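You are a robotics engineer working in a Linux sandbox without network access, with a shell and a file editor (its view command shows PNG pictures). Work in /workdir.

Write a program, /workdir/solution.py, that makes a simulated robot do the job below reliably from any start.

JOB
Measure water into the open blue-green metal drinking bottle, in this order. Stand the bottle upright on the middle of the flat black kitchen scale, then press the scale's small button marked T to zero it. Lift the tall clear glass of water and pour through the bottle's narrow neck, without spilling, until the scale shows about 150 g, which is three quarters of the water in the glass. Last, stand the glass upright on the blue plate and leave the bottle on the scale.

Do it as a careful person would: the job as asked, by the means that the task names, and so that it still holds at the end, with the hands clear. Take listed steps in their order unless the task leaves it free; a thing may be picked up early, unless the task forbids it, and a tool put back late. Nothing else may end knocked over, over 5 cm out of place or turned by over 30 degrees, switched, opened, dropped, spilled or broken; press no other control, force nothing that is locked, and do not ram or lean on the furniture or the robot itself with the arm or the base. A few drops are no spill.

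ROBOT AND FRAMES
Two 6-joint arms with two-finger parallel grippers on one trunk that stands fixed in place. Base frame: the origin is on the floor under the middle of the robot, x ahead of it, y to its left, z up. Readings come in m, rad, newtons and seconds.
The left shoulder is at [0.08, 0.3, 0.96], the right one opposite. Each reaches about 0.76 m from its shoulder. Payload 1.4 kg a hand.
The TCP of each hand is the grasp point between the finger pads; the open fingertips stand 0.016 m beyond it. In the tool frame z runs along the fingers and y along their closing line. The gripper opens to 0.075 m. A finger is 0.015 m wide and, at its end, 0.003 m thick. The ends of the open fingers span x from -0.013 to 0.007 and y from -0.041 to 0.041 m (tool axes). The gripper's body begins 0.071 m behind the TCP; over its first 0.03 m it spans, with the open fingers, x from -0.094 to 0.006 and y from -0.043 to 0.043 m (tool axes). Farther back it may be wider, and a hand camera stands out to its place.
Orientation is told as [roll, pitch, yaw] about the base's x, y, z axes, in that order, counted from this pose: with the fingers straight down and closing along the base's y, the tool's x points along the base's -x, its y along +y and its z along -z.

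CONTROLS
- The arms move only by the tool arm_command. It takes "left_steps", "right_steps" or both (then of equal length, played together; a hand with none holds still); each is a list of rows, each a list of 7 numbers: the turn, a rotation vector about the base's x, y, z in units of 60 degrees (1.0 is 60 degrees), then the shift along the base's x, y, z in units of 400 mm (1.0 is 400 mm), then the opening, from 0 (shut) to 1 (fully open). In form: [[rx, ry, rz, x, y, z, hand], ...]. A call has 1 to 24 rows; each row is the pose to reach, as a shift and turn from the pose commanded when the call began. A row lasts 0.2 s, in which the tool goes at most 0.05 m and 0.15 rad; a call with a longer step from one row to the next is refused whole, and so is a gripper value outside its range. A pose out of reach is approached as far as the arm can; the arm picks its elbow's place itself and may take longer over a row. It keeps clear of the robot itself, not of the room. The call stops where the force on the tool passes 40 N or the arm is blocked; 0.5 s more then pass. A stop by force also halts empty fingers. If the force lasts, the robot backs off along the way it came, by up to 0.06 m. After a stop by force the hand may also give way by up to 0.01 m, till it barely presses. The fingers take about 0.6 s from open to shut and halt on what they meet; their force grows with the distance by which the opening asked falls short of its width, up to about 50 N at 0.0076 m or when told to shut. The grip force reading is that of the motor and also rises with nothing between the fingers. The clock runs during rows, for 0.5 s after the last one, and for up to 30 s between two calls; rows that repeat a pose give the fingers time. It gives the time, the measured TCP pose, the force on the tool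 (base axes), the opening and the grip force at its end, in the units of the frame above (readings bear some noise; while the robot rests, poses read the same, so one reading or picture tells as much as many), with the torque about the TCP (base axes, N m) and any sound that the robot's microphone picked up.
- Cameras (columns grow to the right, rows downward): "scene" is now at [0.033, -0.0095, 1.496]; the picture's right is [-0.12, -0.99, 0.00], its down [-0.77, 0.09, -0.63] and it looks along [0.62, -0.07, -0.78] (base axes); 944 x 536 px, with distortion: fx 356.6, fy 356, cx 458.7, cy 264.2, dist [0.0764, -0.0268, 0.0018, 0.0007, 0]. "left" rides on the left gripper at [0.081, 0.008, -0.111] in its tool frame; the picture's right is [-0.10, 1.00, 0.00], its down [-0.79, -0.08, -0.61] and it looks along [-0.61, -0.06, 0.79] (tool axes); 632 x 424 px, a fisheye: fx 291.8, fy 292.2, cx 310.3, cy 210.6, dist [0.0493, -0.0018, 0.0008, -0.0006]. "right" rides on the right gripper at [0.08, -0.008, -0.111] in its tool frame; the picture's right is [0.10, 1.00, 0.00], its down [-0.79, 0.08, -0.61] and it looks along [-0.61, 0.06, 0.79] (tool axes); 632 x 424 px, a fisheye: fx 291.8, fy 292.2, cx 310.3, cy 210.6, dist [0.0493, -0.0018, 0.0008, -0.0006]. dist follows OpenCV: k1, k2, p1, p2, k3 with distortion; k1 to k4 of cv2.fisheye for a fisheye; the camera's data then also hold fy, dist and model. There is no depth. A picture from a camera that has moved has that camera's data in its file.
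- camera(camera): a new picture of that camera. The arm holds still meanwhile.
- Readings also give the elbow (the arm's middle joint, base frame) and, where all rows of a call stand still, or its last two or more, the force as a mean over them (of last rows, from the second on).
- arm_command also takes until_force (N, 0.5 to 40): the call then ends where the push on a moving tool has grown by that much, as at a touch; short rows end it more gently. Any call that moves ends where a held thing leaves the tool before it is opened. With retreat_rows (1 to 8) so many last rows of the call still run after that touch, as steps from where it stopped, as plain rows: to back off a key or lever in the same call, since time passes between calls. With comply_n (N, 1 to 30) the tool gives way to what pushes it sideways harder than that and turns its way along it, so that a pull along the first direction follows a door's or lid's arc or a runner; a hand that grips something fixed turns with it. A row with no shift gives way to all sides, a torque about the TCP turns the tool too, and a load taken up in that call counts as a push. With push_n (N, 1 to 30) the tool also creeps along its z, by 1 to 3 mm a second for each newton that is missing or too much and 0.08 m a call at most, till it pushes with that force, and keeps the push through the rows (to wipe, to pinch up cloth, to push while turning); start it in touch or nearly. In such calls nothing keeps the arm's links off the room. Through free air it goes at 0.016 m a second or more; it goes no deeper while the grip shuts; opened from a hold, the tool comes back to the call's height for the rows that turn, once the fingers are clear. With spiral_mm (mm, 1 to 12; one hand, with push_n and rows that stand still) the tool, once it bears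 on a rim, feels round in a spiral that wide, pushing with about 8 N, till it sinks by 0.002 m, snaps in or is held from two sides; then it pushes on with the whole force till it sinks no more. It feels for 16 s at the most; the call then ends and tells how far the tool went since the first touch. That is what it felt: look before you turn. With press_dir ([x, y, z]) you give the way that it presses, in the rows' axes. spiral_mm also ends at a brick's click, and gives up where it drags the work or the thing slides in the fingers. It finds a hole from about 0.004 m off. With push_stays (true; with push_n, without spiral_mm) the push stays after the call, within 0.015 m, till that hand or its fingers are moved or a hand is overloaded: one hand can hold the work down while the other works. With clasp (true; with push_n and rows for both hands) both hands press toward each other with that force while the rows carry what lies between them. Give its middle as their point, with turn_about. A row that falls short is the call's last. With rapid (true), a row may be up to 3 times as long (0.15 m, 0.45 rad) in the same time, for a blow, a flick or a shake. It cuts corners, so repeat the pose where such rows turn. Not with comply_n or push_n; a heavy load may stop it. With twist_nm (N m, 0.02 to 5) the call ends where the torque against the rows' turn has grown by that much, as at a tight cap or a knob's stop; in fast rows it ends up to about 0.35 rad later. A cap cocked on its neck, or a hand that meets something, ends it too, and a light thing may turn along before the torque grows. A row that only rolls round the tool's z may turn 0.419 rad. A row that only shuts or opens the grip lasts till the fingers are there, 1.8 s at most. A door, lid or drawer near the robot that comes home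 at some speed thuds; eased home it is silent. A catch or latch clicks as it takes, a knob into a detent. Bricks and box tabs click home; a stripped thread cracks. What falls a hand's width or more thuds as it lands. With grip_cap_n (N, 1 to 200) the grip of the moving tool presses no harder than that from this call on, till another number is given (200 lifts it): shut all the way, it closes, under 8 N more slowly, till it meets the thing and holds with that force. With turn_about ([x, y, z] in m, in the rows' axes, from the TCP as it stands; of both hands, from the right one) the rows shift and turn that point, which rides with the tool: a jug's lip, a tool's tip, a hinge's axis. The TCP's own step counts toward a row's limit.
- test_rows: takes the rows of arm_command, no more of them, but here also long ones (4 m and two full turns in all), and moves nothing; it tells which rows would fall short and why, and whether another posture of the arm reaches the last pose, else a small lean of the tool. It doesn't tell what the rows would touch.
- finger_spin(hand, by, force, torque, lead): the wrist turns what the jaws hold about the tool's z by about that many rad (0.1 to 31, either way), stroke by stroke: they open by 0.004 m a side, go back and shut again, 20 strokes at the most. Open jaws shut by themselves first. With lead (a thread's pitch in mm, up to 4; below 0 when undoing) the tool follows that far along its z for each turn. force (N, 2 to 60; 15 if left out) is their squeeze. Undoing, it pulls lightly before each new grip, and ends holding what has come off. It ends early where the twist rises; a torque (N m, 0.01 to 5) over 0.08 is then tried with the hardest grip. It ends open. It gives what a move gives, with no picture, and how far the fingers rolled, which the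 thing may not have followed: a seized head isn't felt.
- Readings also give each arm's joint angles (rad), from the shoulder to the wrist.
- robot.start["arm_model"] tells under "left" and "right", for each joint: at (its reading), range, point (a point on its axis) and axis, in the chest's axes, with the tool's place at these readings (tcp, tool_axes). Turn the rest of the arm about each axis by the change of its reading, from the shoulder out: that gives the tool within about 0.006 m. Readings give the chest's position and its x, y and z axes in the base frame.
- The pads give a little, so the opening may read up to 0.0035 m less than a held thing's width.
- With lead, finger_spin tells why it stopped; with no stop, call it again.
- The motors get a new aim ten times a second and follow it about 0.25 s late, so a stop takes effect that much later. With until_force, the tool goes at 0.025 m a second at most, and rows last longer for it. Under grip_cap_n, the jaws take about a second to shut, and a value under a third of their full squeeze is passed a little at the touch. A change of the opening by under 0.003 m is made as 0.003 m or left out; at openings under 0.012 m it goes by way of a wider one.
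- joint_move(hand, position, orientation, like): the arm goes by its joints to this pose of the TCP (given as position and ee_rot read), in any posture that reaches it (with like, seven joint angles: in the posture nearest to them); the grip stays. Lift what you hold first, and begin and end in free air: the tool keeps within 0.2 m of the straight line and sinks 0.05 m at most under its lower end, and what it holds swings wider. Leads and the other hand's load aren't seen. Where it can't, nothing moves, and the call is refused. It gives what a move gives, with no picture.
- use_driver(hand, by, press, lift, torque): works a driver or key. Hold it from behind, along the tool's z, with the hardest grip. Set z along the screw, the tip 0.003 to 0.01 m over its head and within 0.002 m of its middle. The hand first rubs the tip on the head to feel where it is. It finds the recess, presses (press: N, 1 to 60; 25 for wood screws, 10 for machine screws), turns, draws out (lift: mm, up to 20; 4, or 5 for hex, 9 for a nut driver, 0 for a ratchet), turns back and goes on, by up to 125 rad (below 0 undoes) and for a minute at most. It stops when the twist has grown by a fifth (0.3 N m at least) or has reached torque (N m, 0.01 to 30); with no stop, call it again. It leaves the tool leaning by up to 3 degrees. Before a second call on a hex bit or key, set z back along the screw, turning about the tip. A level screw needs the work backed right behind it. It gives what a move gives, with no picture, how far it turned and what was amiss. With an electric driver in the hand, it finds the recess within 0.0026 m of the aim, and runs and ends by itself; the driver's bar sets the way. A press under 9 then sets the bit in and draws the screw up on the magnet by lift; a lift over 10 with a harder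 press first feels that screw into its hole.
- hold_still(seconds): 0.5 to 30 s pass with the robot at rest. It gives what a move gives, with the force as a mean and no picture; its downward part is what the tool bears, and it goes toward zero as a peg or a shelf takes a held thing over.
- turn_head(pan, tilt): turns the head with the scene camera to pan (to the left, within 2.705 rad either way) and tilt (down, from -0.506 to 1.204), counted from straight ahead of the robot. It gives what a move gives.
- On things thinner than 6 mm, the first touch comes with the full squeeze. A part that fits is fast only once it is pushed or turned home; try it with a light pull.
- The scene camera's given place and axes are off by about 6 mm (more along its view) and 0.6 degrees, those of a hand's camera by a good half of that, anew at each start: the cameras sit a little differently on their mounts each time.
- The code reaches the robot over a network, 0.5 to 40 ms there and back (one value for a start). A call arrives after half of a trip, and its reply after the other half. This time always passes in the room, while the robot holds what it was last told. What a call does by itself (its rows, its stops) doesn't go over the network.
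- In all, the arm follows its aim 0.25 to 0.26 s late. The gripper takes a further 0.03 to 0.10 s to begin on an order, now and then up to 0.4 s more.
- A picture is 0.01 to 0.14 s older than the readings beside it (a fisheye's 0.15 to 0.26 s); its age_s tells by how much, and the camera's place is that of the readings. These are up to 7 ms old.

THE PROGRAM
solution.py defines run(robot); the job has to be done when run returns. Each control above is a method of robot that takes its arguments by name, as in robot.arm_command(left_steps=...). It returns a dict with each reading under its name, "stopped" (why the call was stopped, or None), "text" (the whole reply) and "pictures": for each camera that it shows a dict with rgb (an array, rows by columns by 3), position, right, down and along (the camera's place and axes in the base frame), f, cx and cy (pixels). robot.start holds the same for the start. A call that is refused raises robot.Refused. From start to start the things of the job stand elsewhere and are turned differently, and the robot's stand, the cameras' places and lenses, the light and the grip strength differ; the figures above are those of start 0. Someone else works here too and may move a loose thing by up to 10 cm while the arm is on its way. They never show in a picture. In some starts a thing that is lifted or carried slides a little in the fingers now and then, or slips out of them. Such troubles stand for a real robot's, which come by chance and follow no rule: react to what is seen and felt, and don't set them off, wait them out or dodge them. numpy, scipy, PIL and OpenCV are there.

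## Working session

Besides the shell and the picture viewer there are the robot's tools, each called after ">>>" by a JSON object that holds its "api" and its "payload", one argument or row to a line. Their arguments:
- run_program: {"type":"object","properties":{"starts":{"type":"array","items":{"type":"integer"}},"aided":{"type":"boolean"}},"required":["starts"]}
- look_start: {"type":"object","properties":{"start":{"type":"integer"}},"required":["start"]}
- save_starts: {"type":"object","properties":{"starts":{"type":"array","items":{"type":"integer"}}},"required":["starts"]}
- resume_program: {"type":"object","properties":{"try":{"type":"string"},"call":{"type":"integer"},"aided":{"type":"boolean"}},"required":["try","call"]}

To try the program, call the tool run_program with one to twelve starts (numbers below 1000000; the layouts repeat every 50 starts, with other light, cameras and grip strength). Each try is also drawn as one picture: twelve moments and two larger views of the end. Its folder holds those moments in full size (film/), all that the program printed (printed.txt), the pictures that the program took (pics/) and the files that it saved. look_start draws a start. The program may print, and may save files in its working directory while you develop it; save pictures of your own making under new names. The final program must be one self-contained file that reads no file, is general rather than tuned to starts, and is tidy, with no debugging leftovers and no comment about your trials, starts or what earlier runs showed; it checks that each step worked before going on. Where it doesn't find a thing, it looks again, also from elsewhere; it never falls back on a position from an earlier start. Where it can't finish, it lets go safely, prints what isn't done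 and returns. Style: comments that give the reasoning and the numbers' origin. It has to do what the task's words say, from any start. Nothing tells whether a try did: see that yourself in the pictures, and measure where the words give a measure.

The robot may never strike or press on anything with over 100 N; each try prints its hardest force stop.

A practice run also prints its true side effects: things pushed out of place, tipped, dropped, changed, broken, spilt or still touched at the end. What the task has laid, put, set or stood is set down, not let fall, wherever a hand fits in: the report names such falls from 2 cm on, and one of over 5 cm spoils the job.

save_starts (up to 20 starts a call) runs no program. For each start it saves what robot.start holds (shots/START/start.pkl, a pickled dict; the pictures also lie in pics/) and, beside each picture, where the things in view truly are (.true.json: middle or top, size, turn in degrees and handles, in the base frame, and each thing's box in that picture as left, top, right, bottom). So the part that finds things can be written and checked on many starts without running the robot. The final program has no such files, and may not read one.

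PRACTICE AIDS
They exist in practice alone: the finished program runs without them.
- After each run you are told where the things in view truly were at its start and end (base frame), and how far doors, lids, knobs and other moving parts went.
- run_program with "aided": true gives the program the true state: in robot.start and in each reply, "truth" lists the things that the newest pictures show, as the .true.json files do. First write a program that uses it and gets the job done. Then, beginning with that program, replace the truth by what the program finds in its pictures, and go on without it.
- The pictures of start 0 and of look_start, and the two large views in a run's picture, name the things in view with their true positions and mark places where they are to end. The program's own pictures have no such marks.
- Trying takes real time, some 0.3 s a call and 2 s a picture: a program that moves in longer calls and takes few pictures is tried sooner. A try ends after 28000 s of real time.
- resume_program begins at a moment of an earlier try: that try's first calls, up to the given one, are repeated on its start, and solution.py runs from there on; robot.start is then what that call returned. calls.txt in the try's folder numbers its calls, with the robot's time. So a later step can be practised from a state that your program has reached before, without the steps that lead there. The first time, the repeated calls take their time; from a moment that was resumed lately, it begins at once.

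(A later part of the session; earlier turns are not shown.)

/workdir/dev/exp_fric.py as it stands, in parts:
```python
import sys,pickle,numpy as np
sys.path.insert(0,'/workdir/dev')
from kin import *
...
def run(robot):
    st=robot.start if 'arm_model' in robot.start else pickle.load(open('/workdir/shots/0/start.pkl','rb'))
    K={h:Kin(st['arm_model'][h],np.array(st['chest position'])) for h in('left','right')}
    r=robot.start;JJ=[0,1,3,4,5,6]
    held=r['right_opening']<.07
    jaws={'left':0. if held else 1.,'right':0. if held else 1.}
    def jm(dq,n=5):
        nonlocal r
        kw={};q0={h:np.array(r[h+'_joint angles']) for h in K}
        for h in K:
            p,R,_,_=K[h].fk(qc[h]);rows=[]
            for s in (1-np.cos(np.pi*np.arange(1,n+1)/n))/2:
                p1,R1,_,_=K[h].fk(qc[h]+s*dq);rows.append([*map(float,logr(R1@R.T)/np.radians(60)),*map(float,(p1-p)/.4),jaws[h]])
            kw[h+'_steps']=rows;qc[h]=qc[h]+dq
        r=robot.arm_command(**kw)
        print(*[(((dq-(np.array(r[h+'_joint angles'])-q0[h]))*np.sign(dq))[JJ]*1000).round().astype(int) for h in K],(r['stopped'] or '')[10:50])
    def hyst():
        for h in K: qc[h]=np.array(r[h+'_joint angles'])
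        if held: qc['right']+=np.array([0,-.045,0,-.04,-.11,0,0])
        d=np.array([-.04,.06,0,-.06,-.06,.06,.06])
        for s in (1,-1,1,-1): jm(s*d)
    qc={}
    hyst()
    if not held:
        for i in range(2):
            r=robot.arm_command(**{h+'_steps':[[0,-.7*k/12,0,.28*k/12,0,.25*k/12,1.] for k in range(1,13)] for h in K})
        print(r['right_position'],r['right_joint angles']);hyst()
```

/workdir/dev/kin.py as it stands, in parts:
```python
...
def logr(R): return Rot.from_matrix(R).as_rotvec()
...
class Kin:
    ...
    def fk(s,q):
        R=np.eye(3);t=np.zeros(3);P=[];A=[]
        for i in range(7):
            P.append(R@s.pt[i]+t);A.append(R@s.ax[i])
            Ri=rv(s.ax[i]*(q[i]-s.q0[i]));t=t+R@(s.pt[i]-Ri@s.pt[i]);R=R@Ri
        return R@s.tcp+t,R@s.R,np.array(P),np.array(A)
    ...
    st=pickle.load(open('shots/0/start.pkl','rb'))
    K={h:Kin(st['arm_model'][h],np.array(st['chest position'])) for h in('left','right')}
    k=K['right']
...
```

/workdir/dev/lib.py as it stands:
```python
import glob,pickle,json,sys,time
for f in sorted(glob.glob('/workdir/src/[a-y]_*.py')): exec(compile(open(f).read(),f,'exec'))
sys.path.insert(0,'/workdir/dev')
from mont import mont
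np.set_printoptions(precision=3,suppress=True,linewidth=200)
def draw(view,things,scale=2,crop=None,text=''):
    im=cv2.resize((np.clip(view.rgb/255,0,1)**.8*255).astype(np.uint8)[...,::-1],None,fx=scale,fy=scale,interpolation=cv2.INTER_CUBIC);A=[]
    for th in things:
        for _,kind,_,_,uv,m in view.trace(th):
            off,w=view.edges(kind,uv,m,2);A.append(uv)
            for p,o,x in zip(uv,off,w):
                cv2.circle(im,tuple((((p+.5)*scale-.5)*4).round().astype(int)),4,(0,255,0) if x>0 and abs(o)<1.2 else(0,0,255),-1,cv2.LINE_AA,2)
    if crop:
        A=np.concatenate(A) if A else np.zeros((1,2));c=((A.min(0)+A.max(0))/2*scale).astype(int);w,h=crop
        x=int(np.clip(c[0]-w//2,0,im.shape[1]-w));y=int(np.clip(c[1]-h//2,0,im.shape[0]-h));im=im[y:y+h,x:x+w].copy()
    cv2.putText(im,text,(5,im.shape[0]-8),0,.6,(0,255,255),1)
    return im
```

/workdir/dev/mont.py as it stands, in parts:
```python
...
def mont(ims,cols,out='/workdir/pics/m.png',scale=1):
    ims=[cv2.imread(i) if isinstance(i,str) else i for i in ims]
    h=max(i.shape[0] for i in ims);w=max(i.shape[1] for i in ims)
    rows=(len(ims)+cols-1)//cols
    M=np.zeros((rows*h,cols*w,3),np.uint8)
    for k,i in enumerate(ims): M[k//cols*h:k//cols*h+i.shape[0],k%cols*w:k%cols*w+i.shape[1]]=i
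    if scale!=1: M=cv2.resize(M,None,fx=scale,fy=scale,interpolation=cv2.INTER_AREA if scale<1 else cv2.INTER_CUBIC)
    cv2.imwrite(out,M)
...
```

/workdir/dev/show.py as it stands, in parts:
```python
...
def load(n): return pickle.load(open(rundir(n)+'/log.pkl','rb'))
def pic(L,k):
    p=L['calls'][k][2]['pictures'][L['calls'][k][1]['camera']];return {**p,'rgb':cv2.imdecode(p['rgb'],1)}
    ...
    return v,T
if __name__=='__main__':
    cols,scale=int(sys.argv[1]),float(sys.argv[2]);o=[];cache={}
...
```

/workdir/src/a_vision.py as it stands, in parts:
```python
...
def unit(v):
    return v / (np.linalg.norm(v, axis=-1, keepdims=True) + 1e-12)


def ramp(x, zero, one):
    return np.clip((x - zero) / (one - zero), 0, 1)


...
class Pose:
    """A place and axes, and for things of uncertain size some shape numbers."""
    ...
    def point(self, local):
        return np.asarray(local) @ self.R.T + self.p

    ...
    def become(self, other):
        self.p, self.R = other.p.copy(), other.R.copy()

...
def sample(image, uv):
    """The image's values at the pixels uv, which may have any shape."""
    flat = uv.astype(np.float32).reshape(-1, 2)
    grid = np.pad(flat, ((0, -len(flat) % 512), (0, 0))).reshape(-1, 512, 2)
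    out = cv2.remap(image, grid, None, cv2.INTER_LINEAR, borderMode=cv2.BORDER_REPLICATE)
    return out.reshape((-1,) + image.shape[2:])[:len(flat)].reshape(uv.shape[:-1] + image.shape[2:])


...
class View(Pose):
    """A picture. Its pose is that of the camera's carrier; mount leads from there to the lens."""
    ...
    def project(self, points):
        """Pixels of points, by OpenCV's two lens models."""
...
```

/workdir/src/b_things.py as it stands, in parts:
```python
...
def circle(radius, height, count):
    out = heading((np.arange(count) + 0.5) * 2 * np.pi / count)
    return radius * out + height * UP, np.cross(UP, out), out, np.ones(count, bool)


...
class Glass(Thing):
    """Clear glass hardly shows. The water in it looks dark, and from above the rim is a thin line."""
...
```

>>> {"api": "run_program", "payload": {
  "starts": [1,3,4,5]
}}

```text
start 1: the program ran to its end; ended at 18 s after 10 calls; force stops 0; side effects: none; picture: runs/012_start1/film.png
truly, at the start (base frame, m): drinking bottle middle [0.445, 0.139, 1.007], turned -58.0 degrees; kitchen scale pan top [0.598, -0.05, 0.928], turned -90.0 degrees; kitchen scale tare button middle [0.494, -0.105, 0.929], slid to -0.0 (shut 0.0, open 0.002); tall glass middle [0.555, -0.313, 0.985], turned 174.0 degrees; side plate middle [0.705, -0.24, 0.92], turned -90.0 degrees; dishwasher power button middle [0.377, 0.188, 0.771], slid to -0.0 (shut 0.0, open 0.002); dishwasher start button middle [0.377, -0.152, 0.771], slid to -0.0 (shut 0.0, open 0.002); dishwasher program dial middle [0.368, 0.128, 0.777], turned to 0.0 degrees (shut 0.0, open 240.0); steel scourer middle [0.58, -0.4, 0.926]; kitchen scale middle [0.58, -0.05, 0.919], turned -90.0 degrees; side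 plate middle [0.735, 0.21, 0.92], turned -90.0 degrees; teaspoon middle [0.7, -0.37, 0.917], turned -5.0 degrees
truly, at the end (base frame, m): drinking bottle middle [0.445, 0.139, 1.007], turned -58.0 degrees; kitchen scale pan top [0.598, -0.05, 0.928], turned -90.0 degrees; kitchen scale tare button middle [0.494, -0.105, 0.929], slid to -0.0 (shut 0.0, open 0.002); tall glass middle [0.555, -0.313, 0.985], turned 174.0 degrees; side plate middle [0.705, -0.24, 0.92], turned -90.0 degrees; steel scourer middle [0.58, -0.4, 0.926]; kitchen scale middle [0.58, -0.05, 0.919], turned -90.0 degrees; side plate middle [0.735, 0.21, 0.92], turned -90.0 degrees; teaspoon middle [0.7, -0.37, 0.917], turned -5.0 degrees; dishwasher power button middle [0.377, 0.188, 0.771], slid to -0.0 (shut 0.0, open 0.002); dishwasher start button middle [0.377, -0.152, 0.771], slid to -0.0 (shut 0.0, open 0.002); dishwasher program dial middle [0.368, 0.128, 0.777], turned to 0.0 degrees (shut 0.0, open 240.0); dish brush middle [0.67, -0.52, 0.93], turned -90.0 degrees; measuring jug middle [0.875, -0.31, 0.982], turned -90.0 degrees; tongs middle [0.805, -0.515, 0.925], turned -87.0 degrees; block sponge middle [0.91, 0.19, 0.926]
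truly, parts that move: kitchen scale tare button slides from 0 (shut) to 2 (open) mm: -0 at the start, -0 to -0 on the way, -0 at the end; dishwasher power button slides from 0 (shut) to 2 (open) mm: -0 at the start, -0 to -0 on the way, -0 at the end; dishwasher start button slides from 0 (shut) to 2 (open) mm: -0 at the start, -0 to -0 on the way, -0 at the end; dishwasher program dial turns from 0 (shut) to 240 (open) degrees: 0 at the start, 0 to 0 on the way, 0 at the end
[16 18 15 69 45 27] [18 13 10 67 40 13] 
[16 29 22 64 50 34] [21 22 15 67 45 18] 
[18 32 25 59 51 30] [21 25 17 64 43 16] 
[21 30 23 60 49 28] [20 27 20 64 45 18] 
[0.5203, -0.2453, 1.0876] [0.185, -0.122, 0.0, 2.189, -0.379, 1.765, 0.028]
[ 3  4 13 11 -1 13] [  2   1  23 -11   8  13] 
[12 18 12 25  3 13] [11 15 20 15  8 13] 
[ 9 15 15 20  8 15] [ 9 17 23 15 13 16] 
[ 5 17 15 24  9 10] [ 9 20 25 13 13 16]

start 3: the program ran to its end; ended at 18 s after 10 calls; force stops 0; side effects: none; picture: runs/012_start3/film.png
truly, at the start (base frame, m): drinking bottle middle [0.51, 0.147, 1.007], turned 121.0 degrees; kitchen scale pan top [0.598, -0.05, 0.928], turned -90.0 degrees; kitchen scale tare button middle [0.494, -0.105, 0.929], slid to -0.0 (shut 0.0, open 0.002); tall glass middle [0.516, -0.24, 0.985], turned -137.0 degrees; side plate middle [0.705, -0.24, 0.92], turned -90.0 degrees; dishwasher power button middle [0.377, 0.188, 0.771], slid to -0.0 (shut 0.0, open 0.002); dishwasher start button middle [0.377, -0.152, 0.771], slid to -0.0 (shut 0.0, open 0.002); dishwasher program dial middle [0.368, 0.128, 0.777], turned to 0.0 degrees (shut 0.0, open 240.0); steel scourer middle [0.58, -0.4, 0.926]; kitchen scale middle [0.58, -0.05, 0.919], turned -90.0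 degrees; side plate middle [0.735, 0.21, 0.92], turned -90.0 degrees; teaspoon middle [0.7, -0.37, 0.917], turned -5.0 degrees
truly, at the end (base frame, m): drinking bottle middle [0.51, 0.147, 1.007], turned 121.0 degrees; kitchen scale pan top [0.598, -0.05, 0.928], turned -90.0 degrees; kitchen scale tare button middle [0.494, -0.105, 0.929], slid to -0.0 (shut 0.0, open 0.002); tall glass middle [0.516, -0.24, 0.985], turned -137.0 degrees; side plate middle [0.705, -0.24, 0.92], turned -90.0 degrees; steel scourer middle [0.58, -0.4, 0.926]; kitchen scale middle [0.58, -0.05, 0.919], turned -90.0 degrees; side plate middle [0.735, 0.21, 0.92], turned -90.0 degrees; teaspoon middle [0.7, -0.37, 0.917], turned -5.0 degrees; dishwasher power button middle [0.377, 0.188, 0.771], slid to -0.0 (shut 0.0, open 0.002); dishwasher program dial middle [0.368, 0.128, 0.777], turned to 0.0 degrees (shut 0.0, open 240.0); dishwasher start button middle [0.377, -0.152, 0.771], slid to -0.0 (shut 0.0, open 0.002); dish brush middle [0.67, -0.52, 0.93], turned -90.0 degrees; measuring jug middle [0.875, -0.31, 0.982], turned -90.0 degrees; block sponge middle [0.91, 0.19, 0.926]; radish top middle [0.863, 0.051, 0.923], turned -119.0 degrees
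truly, parts that move: kitchen scale tare button slides from 0 (shut) to 2 (open) mm: -0 at the start, -0 to -0 on the way, -0 at the end; dishwasher power button slides from 0 (shut) to 2 (open) mm: -0 at the start, -0 to -0 on the way, -0 at the end; dishwasher start button slides from 0 (shut) to 2 (open) mm: -0 at the start, -0 to -0 on the way, -0 at the end; dishwasher program dial turns from 0 (shut) to 240 (open) degrees: 0 at the start, 0 to 0 on the way, 0 at the end
[23 18 16 74 51 30] [19 16 13 67 41 21] 
[23 25 18 75 53 39] [21 25 20 67 44 25] 
[23 24 16 79 52 39] [18 27 20 67 48 24] 
[25 27 20 74 55 35] [20 29 17 69 50 24] 
[0.5201, -0.2456, 1.0883] [0.183, -0.126, 0.0, 2.185, -0.375, 1.761, 0.024]
[-1  2 18 -7 10 12] [-2  2 20 -1  9 12] 
[10 18 15 18 10 12] [ 3 20 18 22 18 16] 
[12 18 19 20  6 12] [ 5 18 20 15 15 13] 
[ 8 20 17 20 13 12] [ 8 16 18 15 10 13]

start 4: the program ran to its end; ended at 18 s after 10 calls; force stops 0; side effects: none; picture: runs/012_start4/film.png
truly, at the start (base frame, m): drinking bottle middle [0.565, 0.119, 1.007], turned 145.0 degrees; kitchen scale pan top [0.598, -0.1, 0.928], turned -90.0 degrees; kitchen scale tare button middle [0.494, -0.155, 0.929], slid to -0.0 (shut 0.0, open 0.002); tall glass middle [0.411, -0.287, 0.985], turned -49.0 degrees; side plate middle [0.705, -0.29, 0.92], turned -90.0 degrees; dishwasher power button middle [0.377, 0.138, 0.771], slid to -0.0 (shut 0.0, open 0.002); dishwasher program dial middle [0.368, 0.078, 0.777], turned to 0.0 degrees (shut 0.0, open 240.0); dishwasher start button middle [0.377, -0.202, 0.771], slid to -0.0 (shut 0.0, open 0.002); steel scourer middle [0.58, -0.45, 0.926]; kitchen scale middle [0.58, -0.1, 0.919], turned -90.0 degrees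; top drawer middle [0.586, -0.66, 0.778], slid to 0.0 (shut 0.0, open 0.475); teaspoon middle [0.7, -0.42, 0.917], turned -5.0 degrees; dish brush middle [0.67, -0.57, 0.93], turned -90.0 degrees; mug middle [0.5, -0.768, 0.957], turned -90.0 degrees; side plate middle [0.735, 0.16, 0.92], turned -90.0 degrees
truly, at the end (base frame, m): drinking bottle middle [0.565, 0.119, 1.007], turned 145.0 degrees; kitchen scale pan top [0.598, -0.1, 0.928], turned -90.0 degrees; kitchen scale tare button middle [0.494, -0.155, 0.929], slid to -0.0 (shut 0.0, open 0.002); tall glass middle [0.412, -0.286, 0.985], turned -48.0 degrees; side plate middle [0.705, -0.29, 0.92], turned -90.0 degrees; steel scourer middle [0.58, -0.45, 0.926]; teaspoon middle [0.7, -0.42, 0.917], turned -5.0 degrees; side plate middle [0.735, 0.16, 0.92], turned -90.0 degrees; dish brush middle [0.67, -0.57, 0.93], turned -90.0 degrees; kitchen scale middle [0.58, -0.1, 0.919], turned -90.0 degrees; measuring jug middle [0.875, -0.36, 0.982], turned -90.0 degrees; tongs middle [0.805, -0.565, 0.925], turned -87.0 degrees; dishwasher power button middle [0.377, 0.138, 0.771], slid to -0.0 (shut 0.0, open 0.002); dishwasher start button middle [0.377, -0.202, 0.771], slid to -0.0 (shut 0.0, open 0.002); dishwasher program dial middle [0.368, 0.078, 0.777], turned to 0.0 degrees (shut 0.0, open 240.0); mug middle [0.5, -0.768, 0.957], turned -90.0 degrees
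truly, parts that move: kitchen scale tare button slides from 0 (shut) to 2 (open) mm: -0 at the start, -0 to -0 on the way, -0 at the end; dishwasher power button slides from 0 (shut) to 2 (open) mm: -0 at the start, -0 to -0 on the way, -0 at the end; dishwasher program dial turns from 0 (shut) to 240 (open) degrees: 0 at the start, 0 to 0 on the way, 0 at the end; dishwasher start button slides from 0 (shut) to 2 (open) mm: -0 at the start, -0 to -0 on the way, -0 at the end; top drawer slides from 0 (shut) to 475 (open) mm: 0 at the start, 0 to 0 on the way, 0 at the end
[19 22 22 81 57 37] [14 18 15 72 34 20] 
[23 34 29 76 57 42] [17 25 22 67 39 27] 
[27 30 25 83 53 39] [15 21 18 71 44 29] 
[28 27 20 85 51 34] [14 27 22 69 46 32] 
[0.5177, -0.3801, 1.0893] [-0.253, -0.119, 0.0, 2.199, -0.417, 1.335, -0.042]
[-1 -1 13  4  8  9] [ 7 -3 10 -5  6 -1] 
[ 6 22 15 22 13 11] [ 9 18  8 20  8 11] 
[ 6 16 15 15 13 16] [ 7 18 11 19  9 13] 
[ 3 18 25  6 18 11] [ 7 18 20  5  7 10]

start 5: the program ran to its end; ended at 18 s after 10 calls; force stops 0; side effects: drinking bottle is still touched; picture: runs/012_start5/film.png
truly, at the start (base frame, m): drinking bottle middle [0.55, 0.27, 1.007], turned -133.0 degrees; kitchen scale pan top [0.598, 0.05, 0.928], turned -90.0 degrees; kitchen scale tare button middle [0.494, -0.005, 0.929], slid to -0.0 (shut 0.0, open 0.002); tall glass middle [0.462, -0.167, 0.985], turned -160.0 degrees; side plate middle [0.705, -0.14, 0.92], turned -90.0 degrees; dishwasher program dial middle [0.368, 0.228, 0.777], turned to 0.0 degrees (shut 0.0, open 240.0); dishwasher power button middle [0.377, 0.288, 0.771], slid to -0.0 (shut 0.0, open 0.002); dishwasher start button middle [0.377, -0.052, 0.771], slid to -0.0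 (shut 0.0, open 0.002); steel scourer middle [0.58, -0.3, 0.926]; kitchen scale middle [0.58, 0.05, 0.919], turned -90.0 degrees; top drawer middle [0.586, -0.51, 0.778], slid to 0.0 (shut 0.0, open 0.475); mug middle [0.5, -0.618, 0.957], turned -90.0 degrees; dish brush middle [0.67, -0.42, 0.93], turned -90.0 degrees; teaspoon middle [0.7, -0.27, 0.917], turned -5.0 degrees; dishwasher door middle [0.414, 0.188, 0.467], turned to -0.0 degrees (shut 0.0, open 88.0); side plate middle [0.735, 0.31, 0.92], turned -90.0 degrees
truly, at the end (base frame, m): drinking bottle middle [0.546, 0.264, 1.01], turned -136.0 degrees; kitchen scale pan top [0.598, 0.05, 0.928], turned -90.0 degrees; kitchen scale tare button middle [0.494, -0.005, 0.929], slid to -0.0 (shut 0.0, open 0.002); tall glass middle [0.466, -0.168, 0.985], turned -151.0 degrees; side plate middle [0.705, -0.14, 0.92], turned -90.0 degrees; steel scourer middle [0.58, -0.3, 0.926]; teaspoon middle [0.7, -0.27, 0.917], turned -5.0 degrees; kitchen scale middle [0.58, 0.05, 0.919], turned -90.0 degrees; side plate middle [0.735, 0.31, 0.92], turned -90.0 degrees; dish brush middle [0.67, -0.42, 0.93], turned -90.0 degrees; dishwasher program dial middle [0.368, 0.228, 0.777], turned to 0.0 degrees (shut 0.0, open 240.0); dishwasher power button middle [0.377, 0.288, 0.771], slid to -0.0 (shut 0.0, open 0.002); tongs middle [0.805, -0.415, 0.925], turned -87.0 degrees; measuring jug middle [0.875, -0.21, 0.982], turned -90.0 degrees; mug middle [0.5, -0.618, 0.957], turned -90.0 degrees; radish top middle [0.863, 0.151, 0.923], turned -119.0 degrees
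truly, parts that move: kitchen scale tare button slides from 0 (shut) to 2 (open) mm: -0 at the start, -0 to -0 on the way, -0 at the end; dishwasher program dial turns from 0 (shut) to 240 (open) degrees: 0 at the start, 0 to 0 on the way, 0 at the end; dishwasher power button slides from 0 (shut) to 2 (open) mm: -0 at the start, -0 to -0 on the way, -0 at the end; dishwasher start button slides from 0 (shut) to 2 (open) mm: -0 at the start, -0 to -0 on the way, -0 at the end; top drawer slides from 0 (shut) to 475 (open) mm: 0 at the start, 0 to 0 on the way, 0 at the end; dishwasher door turns from 0 (shut) to 88 (open) degrees: -0 at the start, -0 to -0 on the way, -0 at the end
[23 23 18 81 48 30] [ 24  18  13 100  58  39] 
[28 35 25 76 50 30] [28 23 17 93 53 41] 
[28 25 18 88 52 32] [25 25 22 90 57 43] 
[25 23 18 88 52 41] [30 32 22 88 55 43] 
[0.5231, -0.2453, 1.0878] [0.18, -0.113, 0.0, 2.197, -0.419, 1.749, 0.019]
[ 1 -1  7  2  5 12] [ 1  3 10 11  1  9] 
[10 10 21 26 10  9] [ 6 18 11 25  6 13] 
[ 5 13 21 26 17  4] [ 6 16 18 11  4 11] 
[ 7 13 14 32 20  6] [ 6 18 22  7  6  9]
```

```bash
cd /workdir && cat > solution.py <<'E'
import sys,pickle,numpy as np
sys.path.insert(0,'/workdir/dev')
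from kin import *
np.set_printoptions(precision=3,suppress=True,linewidth=200)
def run(robot):
    st=robot.start
    K={h:Kin(st['arm_model'][h],np.array(st['chest position'])) for h in('left','right')}
    r=robot.start;JJ=[0,1,3,4,5,6];qc={}
    def Rr(r,h): return Rot.from_euler('xyz',r[h+'_ee_rot']).as_matrix()
    def jm(dq,n=5):
        nonlocal r
        kw={};r0=r
        for h in K:
            p,R,_,_=K[h].fk(qc[h]);rows=[]
            for s in (1-np.cos(np.pi*np.arange(1,n+1)/n))/2:
                p1,R1,_,_=K[h].fk(qc[h]+s*dq);rows.append([*map(float,logr(R1@R.T)/np.radians(60)),*map(float,(p1-p)/.4),1.])
            kw[h+'_steps']=rows;qc[h]=qc[h]+dq
        r=robot.arm_command(**kw);h='right';row=np.array(kw['right_steps'][-1]);I=lambda v:(np.array(v)*1000).round().astype(int)
        print(I(dq[JJ]),'->',I(np.subtract(r[h+'_joint angles'],r0[h+'_joint angles'])[JJ]),'sh',I(row[3:6]*.4),I(np.subtract(r[h+'_position'],r0[h+'_position'])),'rot',I(row[:3]*np.radians(60)),I(logr(Rr(r,h)@Rr(r0,h).T)))
    for h in K: qc[h]=np.array(r[h+'_joint angles'])
    print(r['right_position'],r['right_joint angles'])
    for j in (4,5,1):
        d=np.zeros(7);d[j]=-.06 if j==1 else .1
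        for s in (1,-1,1,-1): jm(s*d)
    d=np.array([-.04,.06,0,-.06,-.06,.06,.06])
    for s in (1,-1): jm(s*d)
E
```

```text
(no output)
```

>>> {"api": "run_program", "payload": {
  "starts": [1]
}}

```text
start 1: the program ran to its end; ended at 21 s after 14 calls; force stops 0; side effects: none; picture: runs/013_start1/film.png
truly, at the start (base frame, m): drinking bottle middle [0.445, 0.139, 1.007], turned -58.0 degrees; kitchen scale pan top [0.598, -0.05, 0.928], turned -90.0 degrees; kitchen scale tare button middle [0.494, -0.105, 0.929], slid to -0.0 (shut 0.0, open 0.002); tall glass middle [0.555, -0.313, 0.985], turned 174.0 degrees; side plate middle [0.705, -0.24, 0.92], turned -90.0 degrees; dishwasher power button middle [0.377, 0.188, 0.771], slid to -0.0 (shut 0.0, open 0.002); dishwasher start button middle [0.377, -0.152, 0.771], slid to -0.0 (shut 0.0, open 0.002); dishwasher program dial middle [0.368, 0.128, 0.777], turned to 0.0 degrees (shut 0.0, open 240.0); steel scourer middle [0.58, -0.4, 0.926]; kitchen scale middle [0.58, -0.05, 0.919], turned -90.0 degrees; side plate middle [0.735, 0.21, 0.92], turned -90.0 degrees; teaspoon middle [0.7, -0.37, 0.917], turned -5.0 degrees
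truly, at the end (base frame, m): drinking bottle middle [0.445, 0.139, 1.007], turned -58.0 degrees; kitchen scale pan top [0.598, -0.05, 0.928], turned -90.0 degrees; kitchen scale tare button middle [0.494, -0.105, 0.929], slid to -0.0 (shut 0.0, open 0.002); tall glass middle [0.555, -0.313, 0.985], turned 174.0 degrees; side plate middle [0.705, -0.24, 0.92], turned -90.0 degrees; dishwasher power button middle [0.377, 0.188, 0.771], slid to -0.0 (shut 0.0, open 0.002); dishwasher start button middle [0.377, -0.152, 0.771], slid to -0.0 (shut 0.0, open 0.002); dishwasher program dial middle [0.368, 0.128, 0.777], turned to 0.0 degrees (shut 0.0, open 240.0); steel scourer middle [0.58, -0.4, 0.926]; kitchen scale middle [0.58, -0.05, 0.919], turned -90.0 degrees; side plate middle [0.735, 0.21, 0.92], turned -90.0 degrees; teaspoon middle [0.7, -0.37, 0.917], turned -5.0 degrees
truly, parts that move: kitchen scale tare button slides from 0 (shut) to 2 (open) mm: -0 at the start, -0 to -0 on the way, -0 at the end; dishwasher power button slides from 0 (shut) to 2 (open) mm: -0 at the start, -0 to -0 on the way, -0 at the end; dishwasher start button slides from 0 (shut) to 2 (open) mm: -0 at the start, -0 to -0 on the way, -0 at the end; dishwasher program dial turns from 0 (shut) to 240 (open) degrees: 0 at the start, 0 to 0 on the way, 0 at the end
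[0.2971, -0.2471, 0.8839] [0.19, 0.136, 0.0, 2.073, 0.942, 1.58, 0.192]
[  0   0   0 100   0   0] -> [-2  0  0 93  1  0] sh [-23  -4   6] [-22  -5   5] rot [-19  98   0] [-20  90   0]
[   0    0    0 -100    0    0] -> [  0   0   0 -89  -1   0] sh [23  4 -6] [21  4 -5] rot [ 19 -98   0] [ 20 -89   0]
[  0   0   0 100   0   0] -> [ 0  0  0 89  1 -2] sh [-23  -4   6] [-21  -5   5] rot [-19  98   0] [-20  90   0]
[   0    0    0 -100    0    0] -> [  0   0   0 -84  -1   2] sh [23  4 -6] [20  4 -5] rot [ 19 -98   0] [ 18 -84  -1]
[  0   0   0   0 100   0] -> [ 0  0  0 -3 92  2] sh [  3 -16   0] [  4 -15   0] rot [-98 -19   1] [-91 -20   1]
[   0    0    0    0 -100    0] -> [  2   0   0  -2 -82   1] sh [-3 16  0] [-2 14  0] rot [98 19 -1] [82 14 -2]
[  0   0   0   0 100   0] -> [-2  0  2 -4 80 -1] sh [  3 -16   0] [  3 -14   0] rot [-98 -19   1] [-78 -19   2]
[   0    0    0    0 -100    0] -> [  4   0  -2   0 -83   1] sh [-3 16  0] [-3 14  0] rot [98 19 -1] [82 18  0]
[  0 -60   0   0   0   0] -> [ -2 -47   2  -1  -4  -1] sh [ 4  1 13] [ 3  1 10] rot [ 11 -59   0] [ 12 -47  -1]
[ 0 60  0  0  0  0] -> [ 0 35 -2  1 -2  0] sh [ -4  -1 -13] [-2  0 -8] rot [-11  59   0] [-5 34  0]
[  0 -60   0   0   0   0] -> [  2 -40   2  -1   0   0] sh [ 4  1 13] [3 1 9] rot [ 11 -59   0] [  8 -40   1]
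[ 0 60  0  0  0  0] -> [-2 47 -2  3  0  0] sh [ -4  -1 -13] [ -4  -1 -10] rot [-11  59   0] [-10  49  -1]
[-40  60 -60 -60  60  60] -> [-21  49 -48   2  19  50] sh [ 33 -12  -5] [14 -4 -2] rot [ -47  -71 -101] [-18  -2 -71]
[ 40 -60  60  60 -60 -60] -> [ 19 -39  47  -7 -12 -45] sh [-33  12   5] [-12   3   0] rot [ 47  71 101] [11  5 64]
```

```bash
cd /workdir && cut -c1-200 runs/011_start2/printed.txt | sed -n 28,90p; python3 - <<'E'
import sys;sys.path.insert(0,'/workdir/dev')
from show import *
L=load('11s2');print([ (k,list(c[2].keys())) for k,c in enumerate(L['calls']) if c[0]=='camera'][3], L['calls'][4][2]['pictures']['left'].keys())
E
```

```text
19 c86 follow [0.79,0.37] gl[-4.3 -9.7 0. ]
20 c87 sight [0.96,0.87] err[-3.6 -4.1 2.7][2.7 -1. 0.8] gl[-4.3 -9.8 0. ] bo[ 3.4 -12.2 0.5]
21 c89 follow [0.79,0.36] gl[-4.3 -9.8 0. ]
22 c90 sight [0.93,0.84] err[-3.4 -6. 2.7][2.7 -1.3 0.9] gl[-4.3 -9.8 0. ] bo[ 2. -11. 0.5]
23 c92 sight [0.7,0.89] err[-4.7 -5.9 0.4][2.7 -0.7 1.2] gl[-4.3 -9.8 0. ] bo[-0.1 -10.5 0.5]
24 c94 sight [0.73,0.88] err[-6.9 -6.8 0.3][2.8 -0.8 0.9] gl[-4.3 -9.8 0. ] bo[-1.6 -10.9 0.5]
25 c96 sight [0.64,0.8] err[-6.4 -7.4 0.7][2.8 -0.6 1. ] gl[-4.3 -9.8 0. ] bo[-0.7 -11.4 0.5]
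26 c98 held [] err[-6.4 -7.4 0.7][2.8 -0.6 1. ] gl[-4.3 -10.2 0. ]
27 c103 follow [0.98,0.19] bo[-3.2 -10.2 0.5]
pour [ 0. 25.] 0.0
 slide (0.68, np.float64(-1.0)) 28 c108 sight [0.48,0.66] err[-8.3 -14.1 -0.2][2.5 2. 2.1] bo[-3.4 -10.2 0.5] gl[-1.6 -10.5 -1.5]t2.1/2
 slide (0.81, np.float64(0.0)) 29 c111 sight [0.75,0.71] err[-8.3 -16.1 -4. ][3.5 2. 1.4] bo[-3.4 -10.2 0.5] gl[-1.9 -12.3 -3. ]t19.0/19
 slide (0.67, np.float64(-4.5)) 30 c115 sight [0.66,0.81] err[-10. -14. -5.4][4. 1.1 1.2] bo[-3.4 -10.2 0.5] gl[-1.3 -15.4 -5.6]t42.7/43
31 c119 sight [0.73,0.72] err[-11.4 -11.6 -6.1][4. 0.1 1. ] bo[-3.4 -10.2 0.5] gl[-2. -15.5 -4.5]t57.7/58
 tilt 60.0/59.2 32 c121 weigh [0.0] gl[-1.7 -15.7 -4. ]t59.2/59
 tilt 63.0/62.8 33 c123 weigh [0.0] gl[-2.3 -15. -2.6]t62.8/63
 tilt 65.0/65.0 34 c125 weigh [0.0] gl[-2.5 -15.5 -2.9]t65.0/65
 tilt 67.0/67.3 35 c127 weigh [11.0] gl[-2.1 -16.2 -2.9]t67.3/68
 tilt 69.0/69.1 36 c129 weigh [26.0] gl[-2.2 -16.3 -1.5]t69.1/69
 tilt 71.0/70.9 37 c131 weigh [42.0] gl[-2.5 -16.1 -1.7]t70.9/71
 tilt 73.0/73.2 38 c133 weigh [60.0] gl[-2.7 -15.8 -1.9]t73.2/73
 tilt 75.0/75.5 39 c135 weigh [80.0] gl[-2.4 -16.7 -1.2]t75.5/76
 tilt 77.0/76.7 40 c137 weigh [96.0] gl[-2.7 -16.9 -1.3]t76.7/77
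41 c138 sight [0.79,0.74] err[-10.4 -11.1 -6.2][3.7 -0.3 0.6] bo[-3.4 -10.2 0.5] gl[-2.1 -16.2 -1.2]t76.9/77
42 c139 weigh [105.0] gl[-2.1 -16.2 -1.2]t76.9/77
43 c140 weigh [109.0] gl[-2.1 -16.2 -1.2]t76.9/77
44 c141 weigh [113.0] gl[-2.1 -16.2 -1.2]t76.9/77
45 c142 weigh [115.0] gl[-2.1 -16.2 -2.2]t76.9/77
 tilt 79.0/79.1 46 c144 weigh [121.0] gl[-2.7 -16. -0.7]t79.1/79
47 c145 sight [0.82,0.8] err[-10.4 -11.1 -6.5][3.7 -0.2 0.2] bo[-3.4 -10.2 0.5] gl[-2.8 -16.2 -1. ]t79.1/79
48 c146 weigh [128.0] gl[-1.8 -16.2 -1. ]t79.1/79
49 c147 weigh [129.0] gl[-1.8 -16.2 -1. ]t79.1/79
 tilt 81.0/80.8 50 c149 weigh [136.0] gl[-2.9 -16.1 -1.2]t80.8/81
51 c150 sight [0.84,0.81] err[-10.5 -11.2 -6.2][3.7 -0.3 -0.1] bo[-3.4 -10.2 0.5] gl[-3.2 -16.3 -1. ]t80.8/81
52 c151 weigh [142.0] gl[-3.2 -16.3 -1. ]t80.8/81
53 c152 weigh [143.0] gl[-3.2 -16.3 -1. ]t80.8/81
 tilt 81.7/82.0 54 c154 weigh [145.0] gl[-2.6 -15.7 1.4]t82.0/82
55 c155 sight [0.53,0.8] err[-9.5 -13.3 -7.9][4.1 0.2 -0.4] bo[-3.4 -10.2 0.5] gl[-0.9 -17.2 -0.5]t81.7/82
56 c156 weigh [152.0] gl[-0.9 -17.2 -0.5]t81.7/82
57 c157 weigh [152.0] gl[-0.9 -17.2 -0.5]t81.7/82
58 c164 weigh [151.0] gl[-1.3 -10.3 -13. ]t1.2/2
59 c165 follow [0.65,0.12] bl[-2.8 -11.1 0. ]
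60 c170 over [] err[-9.5 -13.3 -7.9][4.1 0.2 -0.4] bl[-2.3 -11.1 0. ] gl[-8.5 -9.5 -12.5]t0.8/1
61 c171 follow [0.69,0.23] bl[-2.4 -11.1 0. ]
 sank [14, 12, 8, 2, -4, -10, -12, -11, -11, -11]
62 c197 survey [[0.83,0.26],[0.96,0.19],[0.94],[0.86,0.26]] bl[-2.6 -11.1 0. ] bo[-3.1 -10.2 0.5] gl[-2.5 -11. 0. ]
Done: the scale shows 151 g.
calls 198 wall 619 began 10:57:11 ended 11:07:58
(12, ['stopped', 'text', 'taken', 'truth', 'pictures', 'wall']) dict_keys(['position', 'right', 'down', 'along', 'f', 'cx', 'cy', 'fy', 'dist', 'model', 'age_s', 'rgb'])
```

```bash
cd /workdir && python3 dev/show.py 3 0.8 11s2:27 11s2:28 11s2:29 11s2:30 11s2:31 11s2:44
```

```text
(no output)
```

View /workdir/pics/m.png

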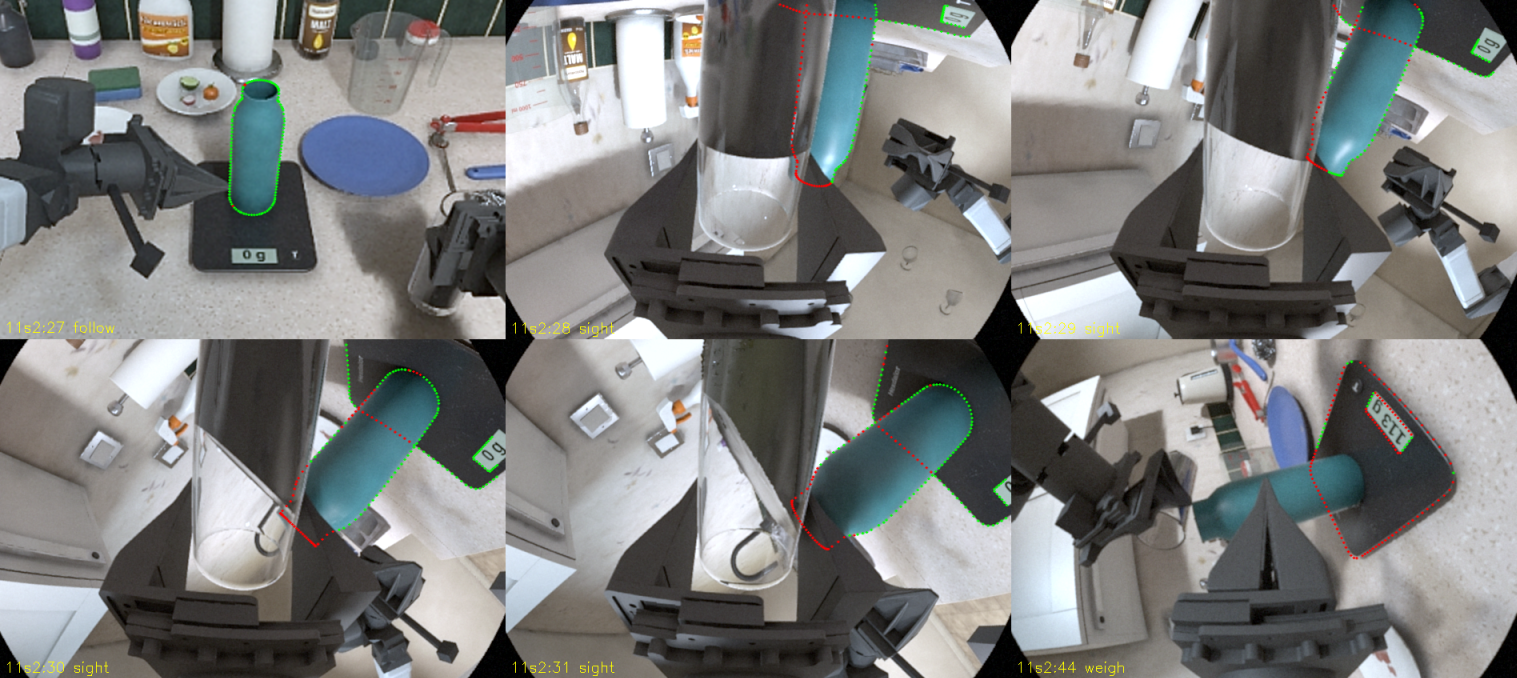

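```bash
cd /workdir && cat > dev/rim.py <<'E'
import sys;sys.path.insert(0,'/workdir/dev')
from show import *
def held(run):
    L=load(run)
    for i,n in enumerate(L['notes']):
        if n['cam']=='right' and n['hold'] and n['tag'] in('held','over','sight'):
            k=n['call'];r=[c[2] for c in L['calls'][:k] if 'right_opening' in c[2]][-1]
            if r['right_opening']<.066 and r['right_opening']>.05:
                v=View(pic(L,k),Pose(*n['carrier']),Pose(*n['mount']));g=Glass();g.become(v*Pose(*n['hold']));yield i,v,g
if __name__=='__main__':
    o=[]
    for run,pick in (('11s2',(26,28,30,31,41,55,60)),('11s0',(34,36,49))):
        for i,v,g in held(run):
            if i in pick:
                uv=v.project(g.point(circle(.031,.15,48)[0]));c=uv.mean(0).astype(int)
                im=np.clip((v.rgb-60)*1.4,0,255).astype(np.uint8)[c[1]-60:c[1]+60,c[0]-75:c[0]+75,::-1]
                im=cv2.resize(im,None,fx=2.5,fy=2.5,interpolation=cv2.INTER_CUBIC)
                for p in uv[::4]: cv2.circle(im,tuple(((p-c+[75,60]+.5)*2.5-.5).round().astype(int)),1,(0,0,255),-1)
                cv2.putText(im,f'{run}:{i}',(5,20),0,.6,(0,255,255),1);o.append(im)
    mont(o,4,scale=1)
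E
python3 dev/rim.py
```

```text
(no output)
```

View /workdir/pics/m.png

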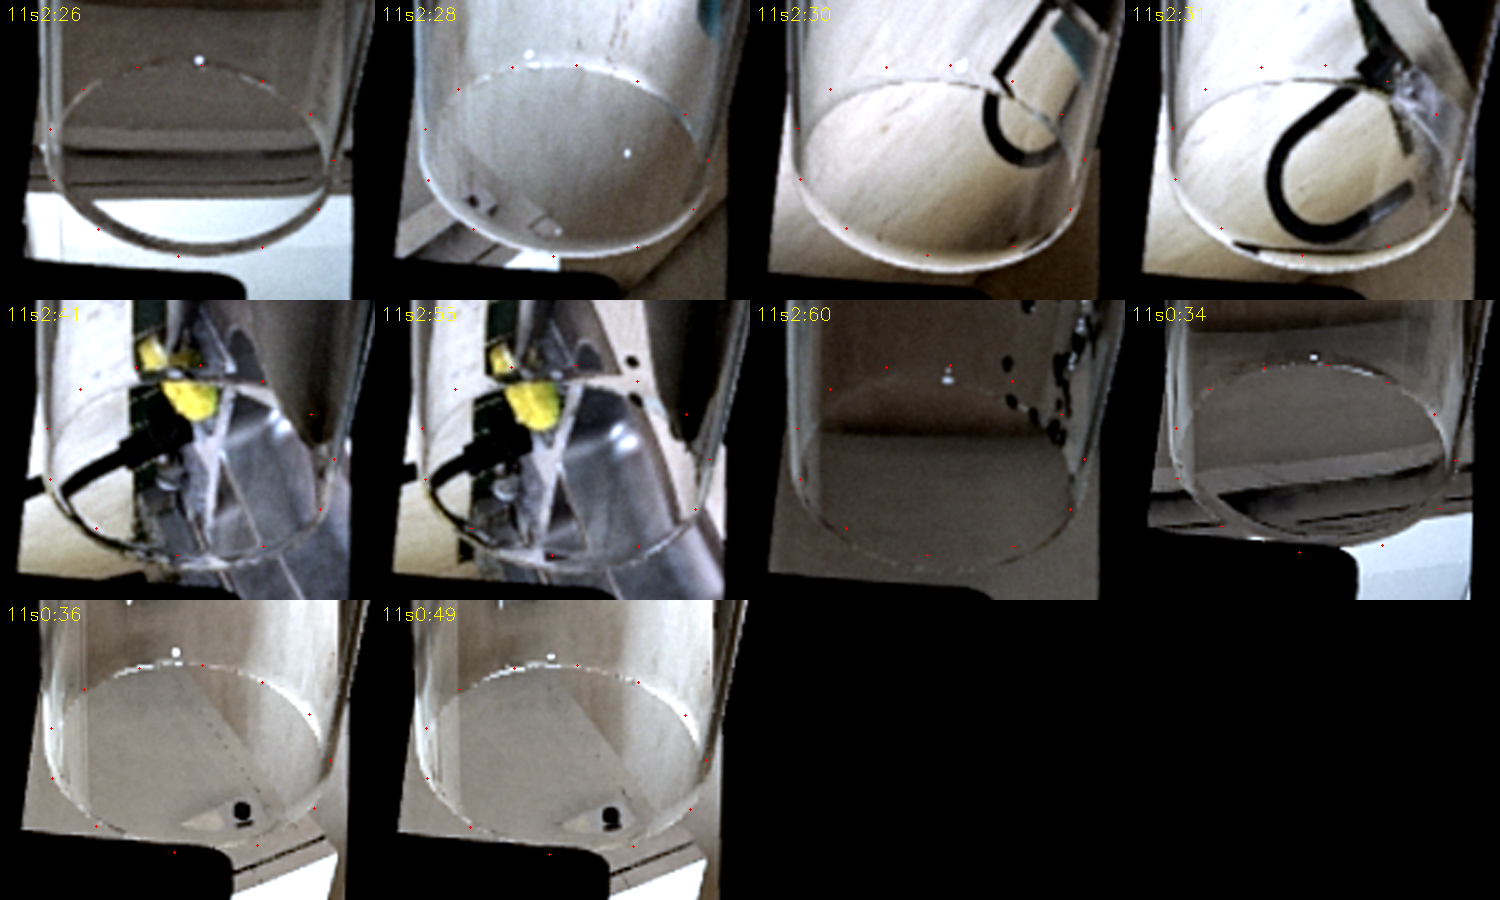

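```bash
cd /workdir && cat > dev/rim2.py <<'E'
import sys;sys.path.insert(0,'/workdir/dev')
from rim import *
def score(v,g,offs,mode):
    pts,tan,out,_=circle(.0302,.15,96)
    P=g.point(pts+offs[:,None,None]*UP);uv=v.project(P);t=v.project(P+1e-4*tan@g.R.T)-uv;n=unit(t[...,::-1]*[1,-1])
    G=np.log(v.rgb.mean(2)+20)
    if mode==0:
        a,b,c=(sample(G,uv+k*n) for k in(-2.5,0,2.5));r=np.maximum(np.minimum(b-a,b-c),np.minimum(a-b,c-b))
        s=ramp(r,0,.04)
    if mode==1:
        a,b,c=(sum(sample(G,uv+k*n+j*unit(t)) for j in(-1.5,0,1.5))/3 for k in(-2,0,2));r=np.maximum(np.minimum(b-a,b-c),np.minimum(a-b,c-b))
        s=ramp(r,0,.04)
    if mode==2:
        a,b,c=(sample(G,uv+k*n) for k in(-2,0,2));d,e=(sample(G,uv+k*unit(t)) for k in(-2,2))
        s=ramp(np.abs(2*b-a-c)-np.abs(2*b-d-e),0,.08)
    w=np.abs(n[...,1])**2
    return (s*w).sum(1)/w.sum(1)
if __name__=='__main__':
  offs=np.arange(-.035,.0121,.0005)
  for run in('11s2','11s0'):
    for i,v,g in held(run):
        o=f'{run}:{i} t{g.tilt/DEG:.0f}'
        for mode in range(3):
            s=score(v,g,offs,mode);k=s.argmax();o+=f' | {offs[k]*1000:5.1f} {s[k]:.2f} {s[np.abs(offs-offs[k])>.003].max():.2f}'
        print(o)
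E
python3 dev/rim2.py
```

```text
11s2:26 t0 |  -1.5 0.65 0.42 |  -1.5 0.59 0.34 |   1.0 0.72 0.65
11s2:28 t2 |  -0.5 0.66 0.30 |  -0.5 0.54 0.23 |   1.0 0.74 0.44
11s2:29 t19 |   0.0 0.65 0.23 |   0.5 0.61 0.19 |   0.0 0.68 0.50
11s2:30 t43 |   4.0 0.85 0.42 |   4.0 0.80 0.31 |   4.0 0.87 0.75
11s2:31 t58 |   4.0 0.74 0.41 |   4.0 0.70 0.33 |   4.5 0.94 0.64
11s2:41 t77 |   3.0 0.57 0.44 |   4.0 0.51 0.34 |   4.0 0.74 0.55
11s2:47 t79 |   4.0 0.59 0.38 |   4.0 0.54 0.30 |   5.0 0.73 0.56
11s2:51 t81 |   3.5 0.52 0.35 |   3.5 0.49 0.31 |   3.5 0.75 0.56
11s2:55 t82 |   3.0 0.48 0.39 |   3.0 0.42 0.31 |   4.0 0.75 0.59
11s2:60 t1 |   4.5 0.55 0.22 |   4.5 0.46 0.15 |   4.5 0.39 0.34
11s0:34 t0 |  -3.5 0.42 0.41 |  -0.5 0.41 0.34 |  -1.0 0.69 0.46
11s0:36 t2 |  -1.0 0.62 0.29 |  -1.0 0.64 0.23 |  -1.0 0.78 0.40
11s0:47 t0 |   0.0 0.57 0.41 |   0.0 0.58 0.36 |   0.0 0.71 0.62
11s0:49 t2 |  -0.5 0.71 0.31 |  -0.5 0.67 0.24 |  -0.5 0.77 0.43
11s0:60 t0 |   0.0 0.46 0.45 |   0.0 0.41 0.37 |  -2.0 0.64 0.61
11s0:62 t2 |  -1.0 0.60 0.27 |  -0.5 0.57 0.21 |   1.5 0.63 0.62
11s0:73 t0 |   0.0 0.56 0.52 |  -0.5 0.55 0.45 |   0.0 0.68 0.50
11s0:75 t2 |  -0.5 0.68 0.29 |  -0.5 0.65 0.23 |  -1.0 0.70 0.63
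11s0:76 t21 |   0.0 0.60 0.29 |   0.0 0.49 0.23 |  -0.5 0.74 0.51
11s0:87 t0 |  -0.5 0.48 0.36 |  -0.5 0.46 0.31 |   0.0 0.68 0.42
11s0:98 t0 |  -0.5 0.49 0.39 |  -0.5 0.52 0.32 |  -0.5 0.64 0.46
11s0:109 t0 |   0.0 0.50 0.39 |   0.0 0.47 0.30 |  -2.0 0.64 0.49
11s0:120 t0 |  -0.5 0.51 0.29 |  -1.0 0.53 0.23 |  -1.0 0.70 0.44
11s0:131 t0 |  -1.5 0.57 0.33 |  -1.5 0.52 0.24 |  -1.5 0.66 0.42
```

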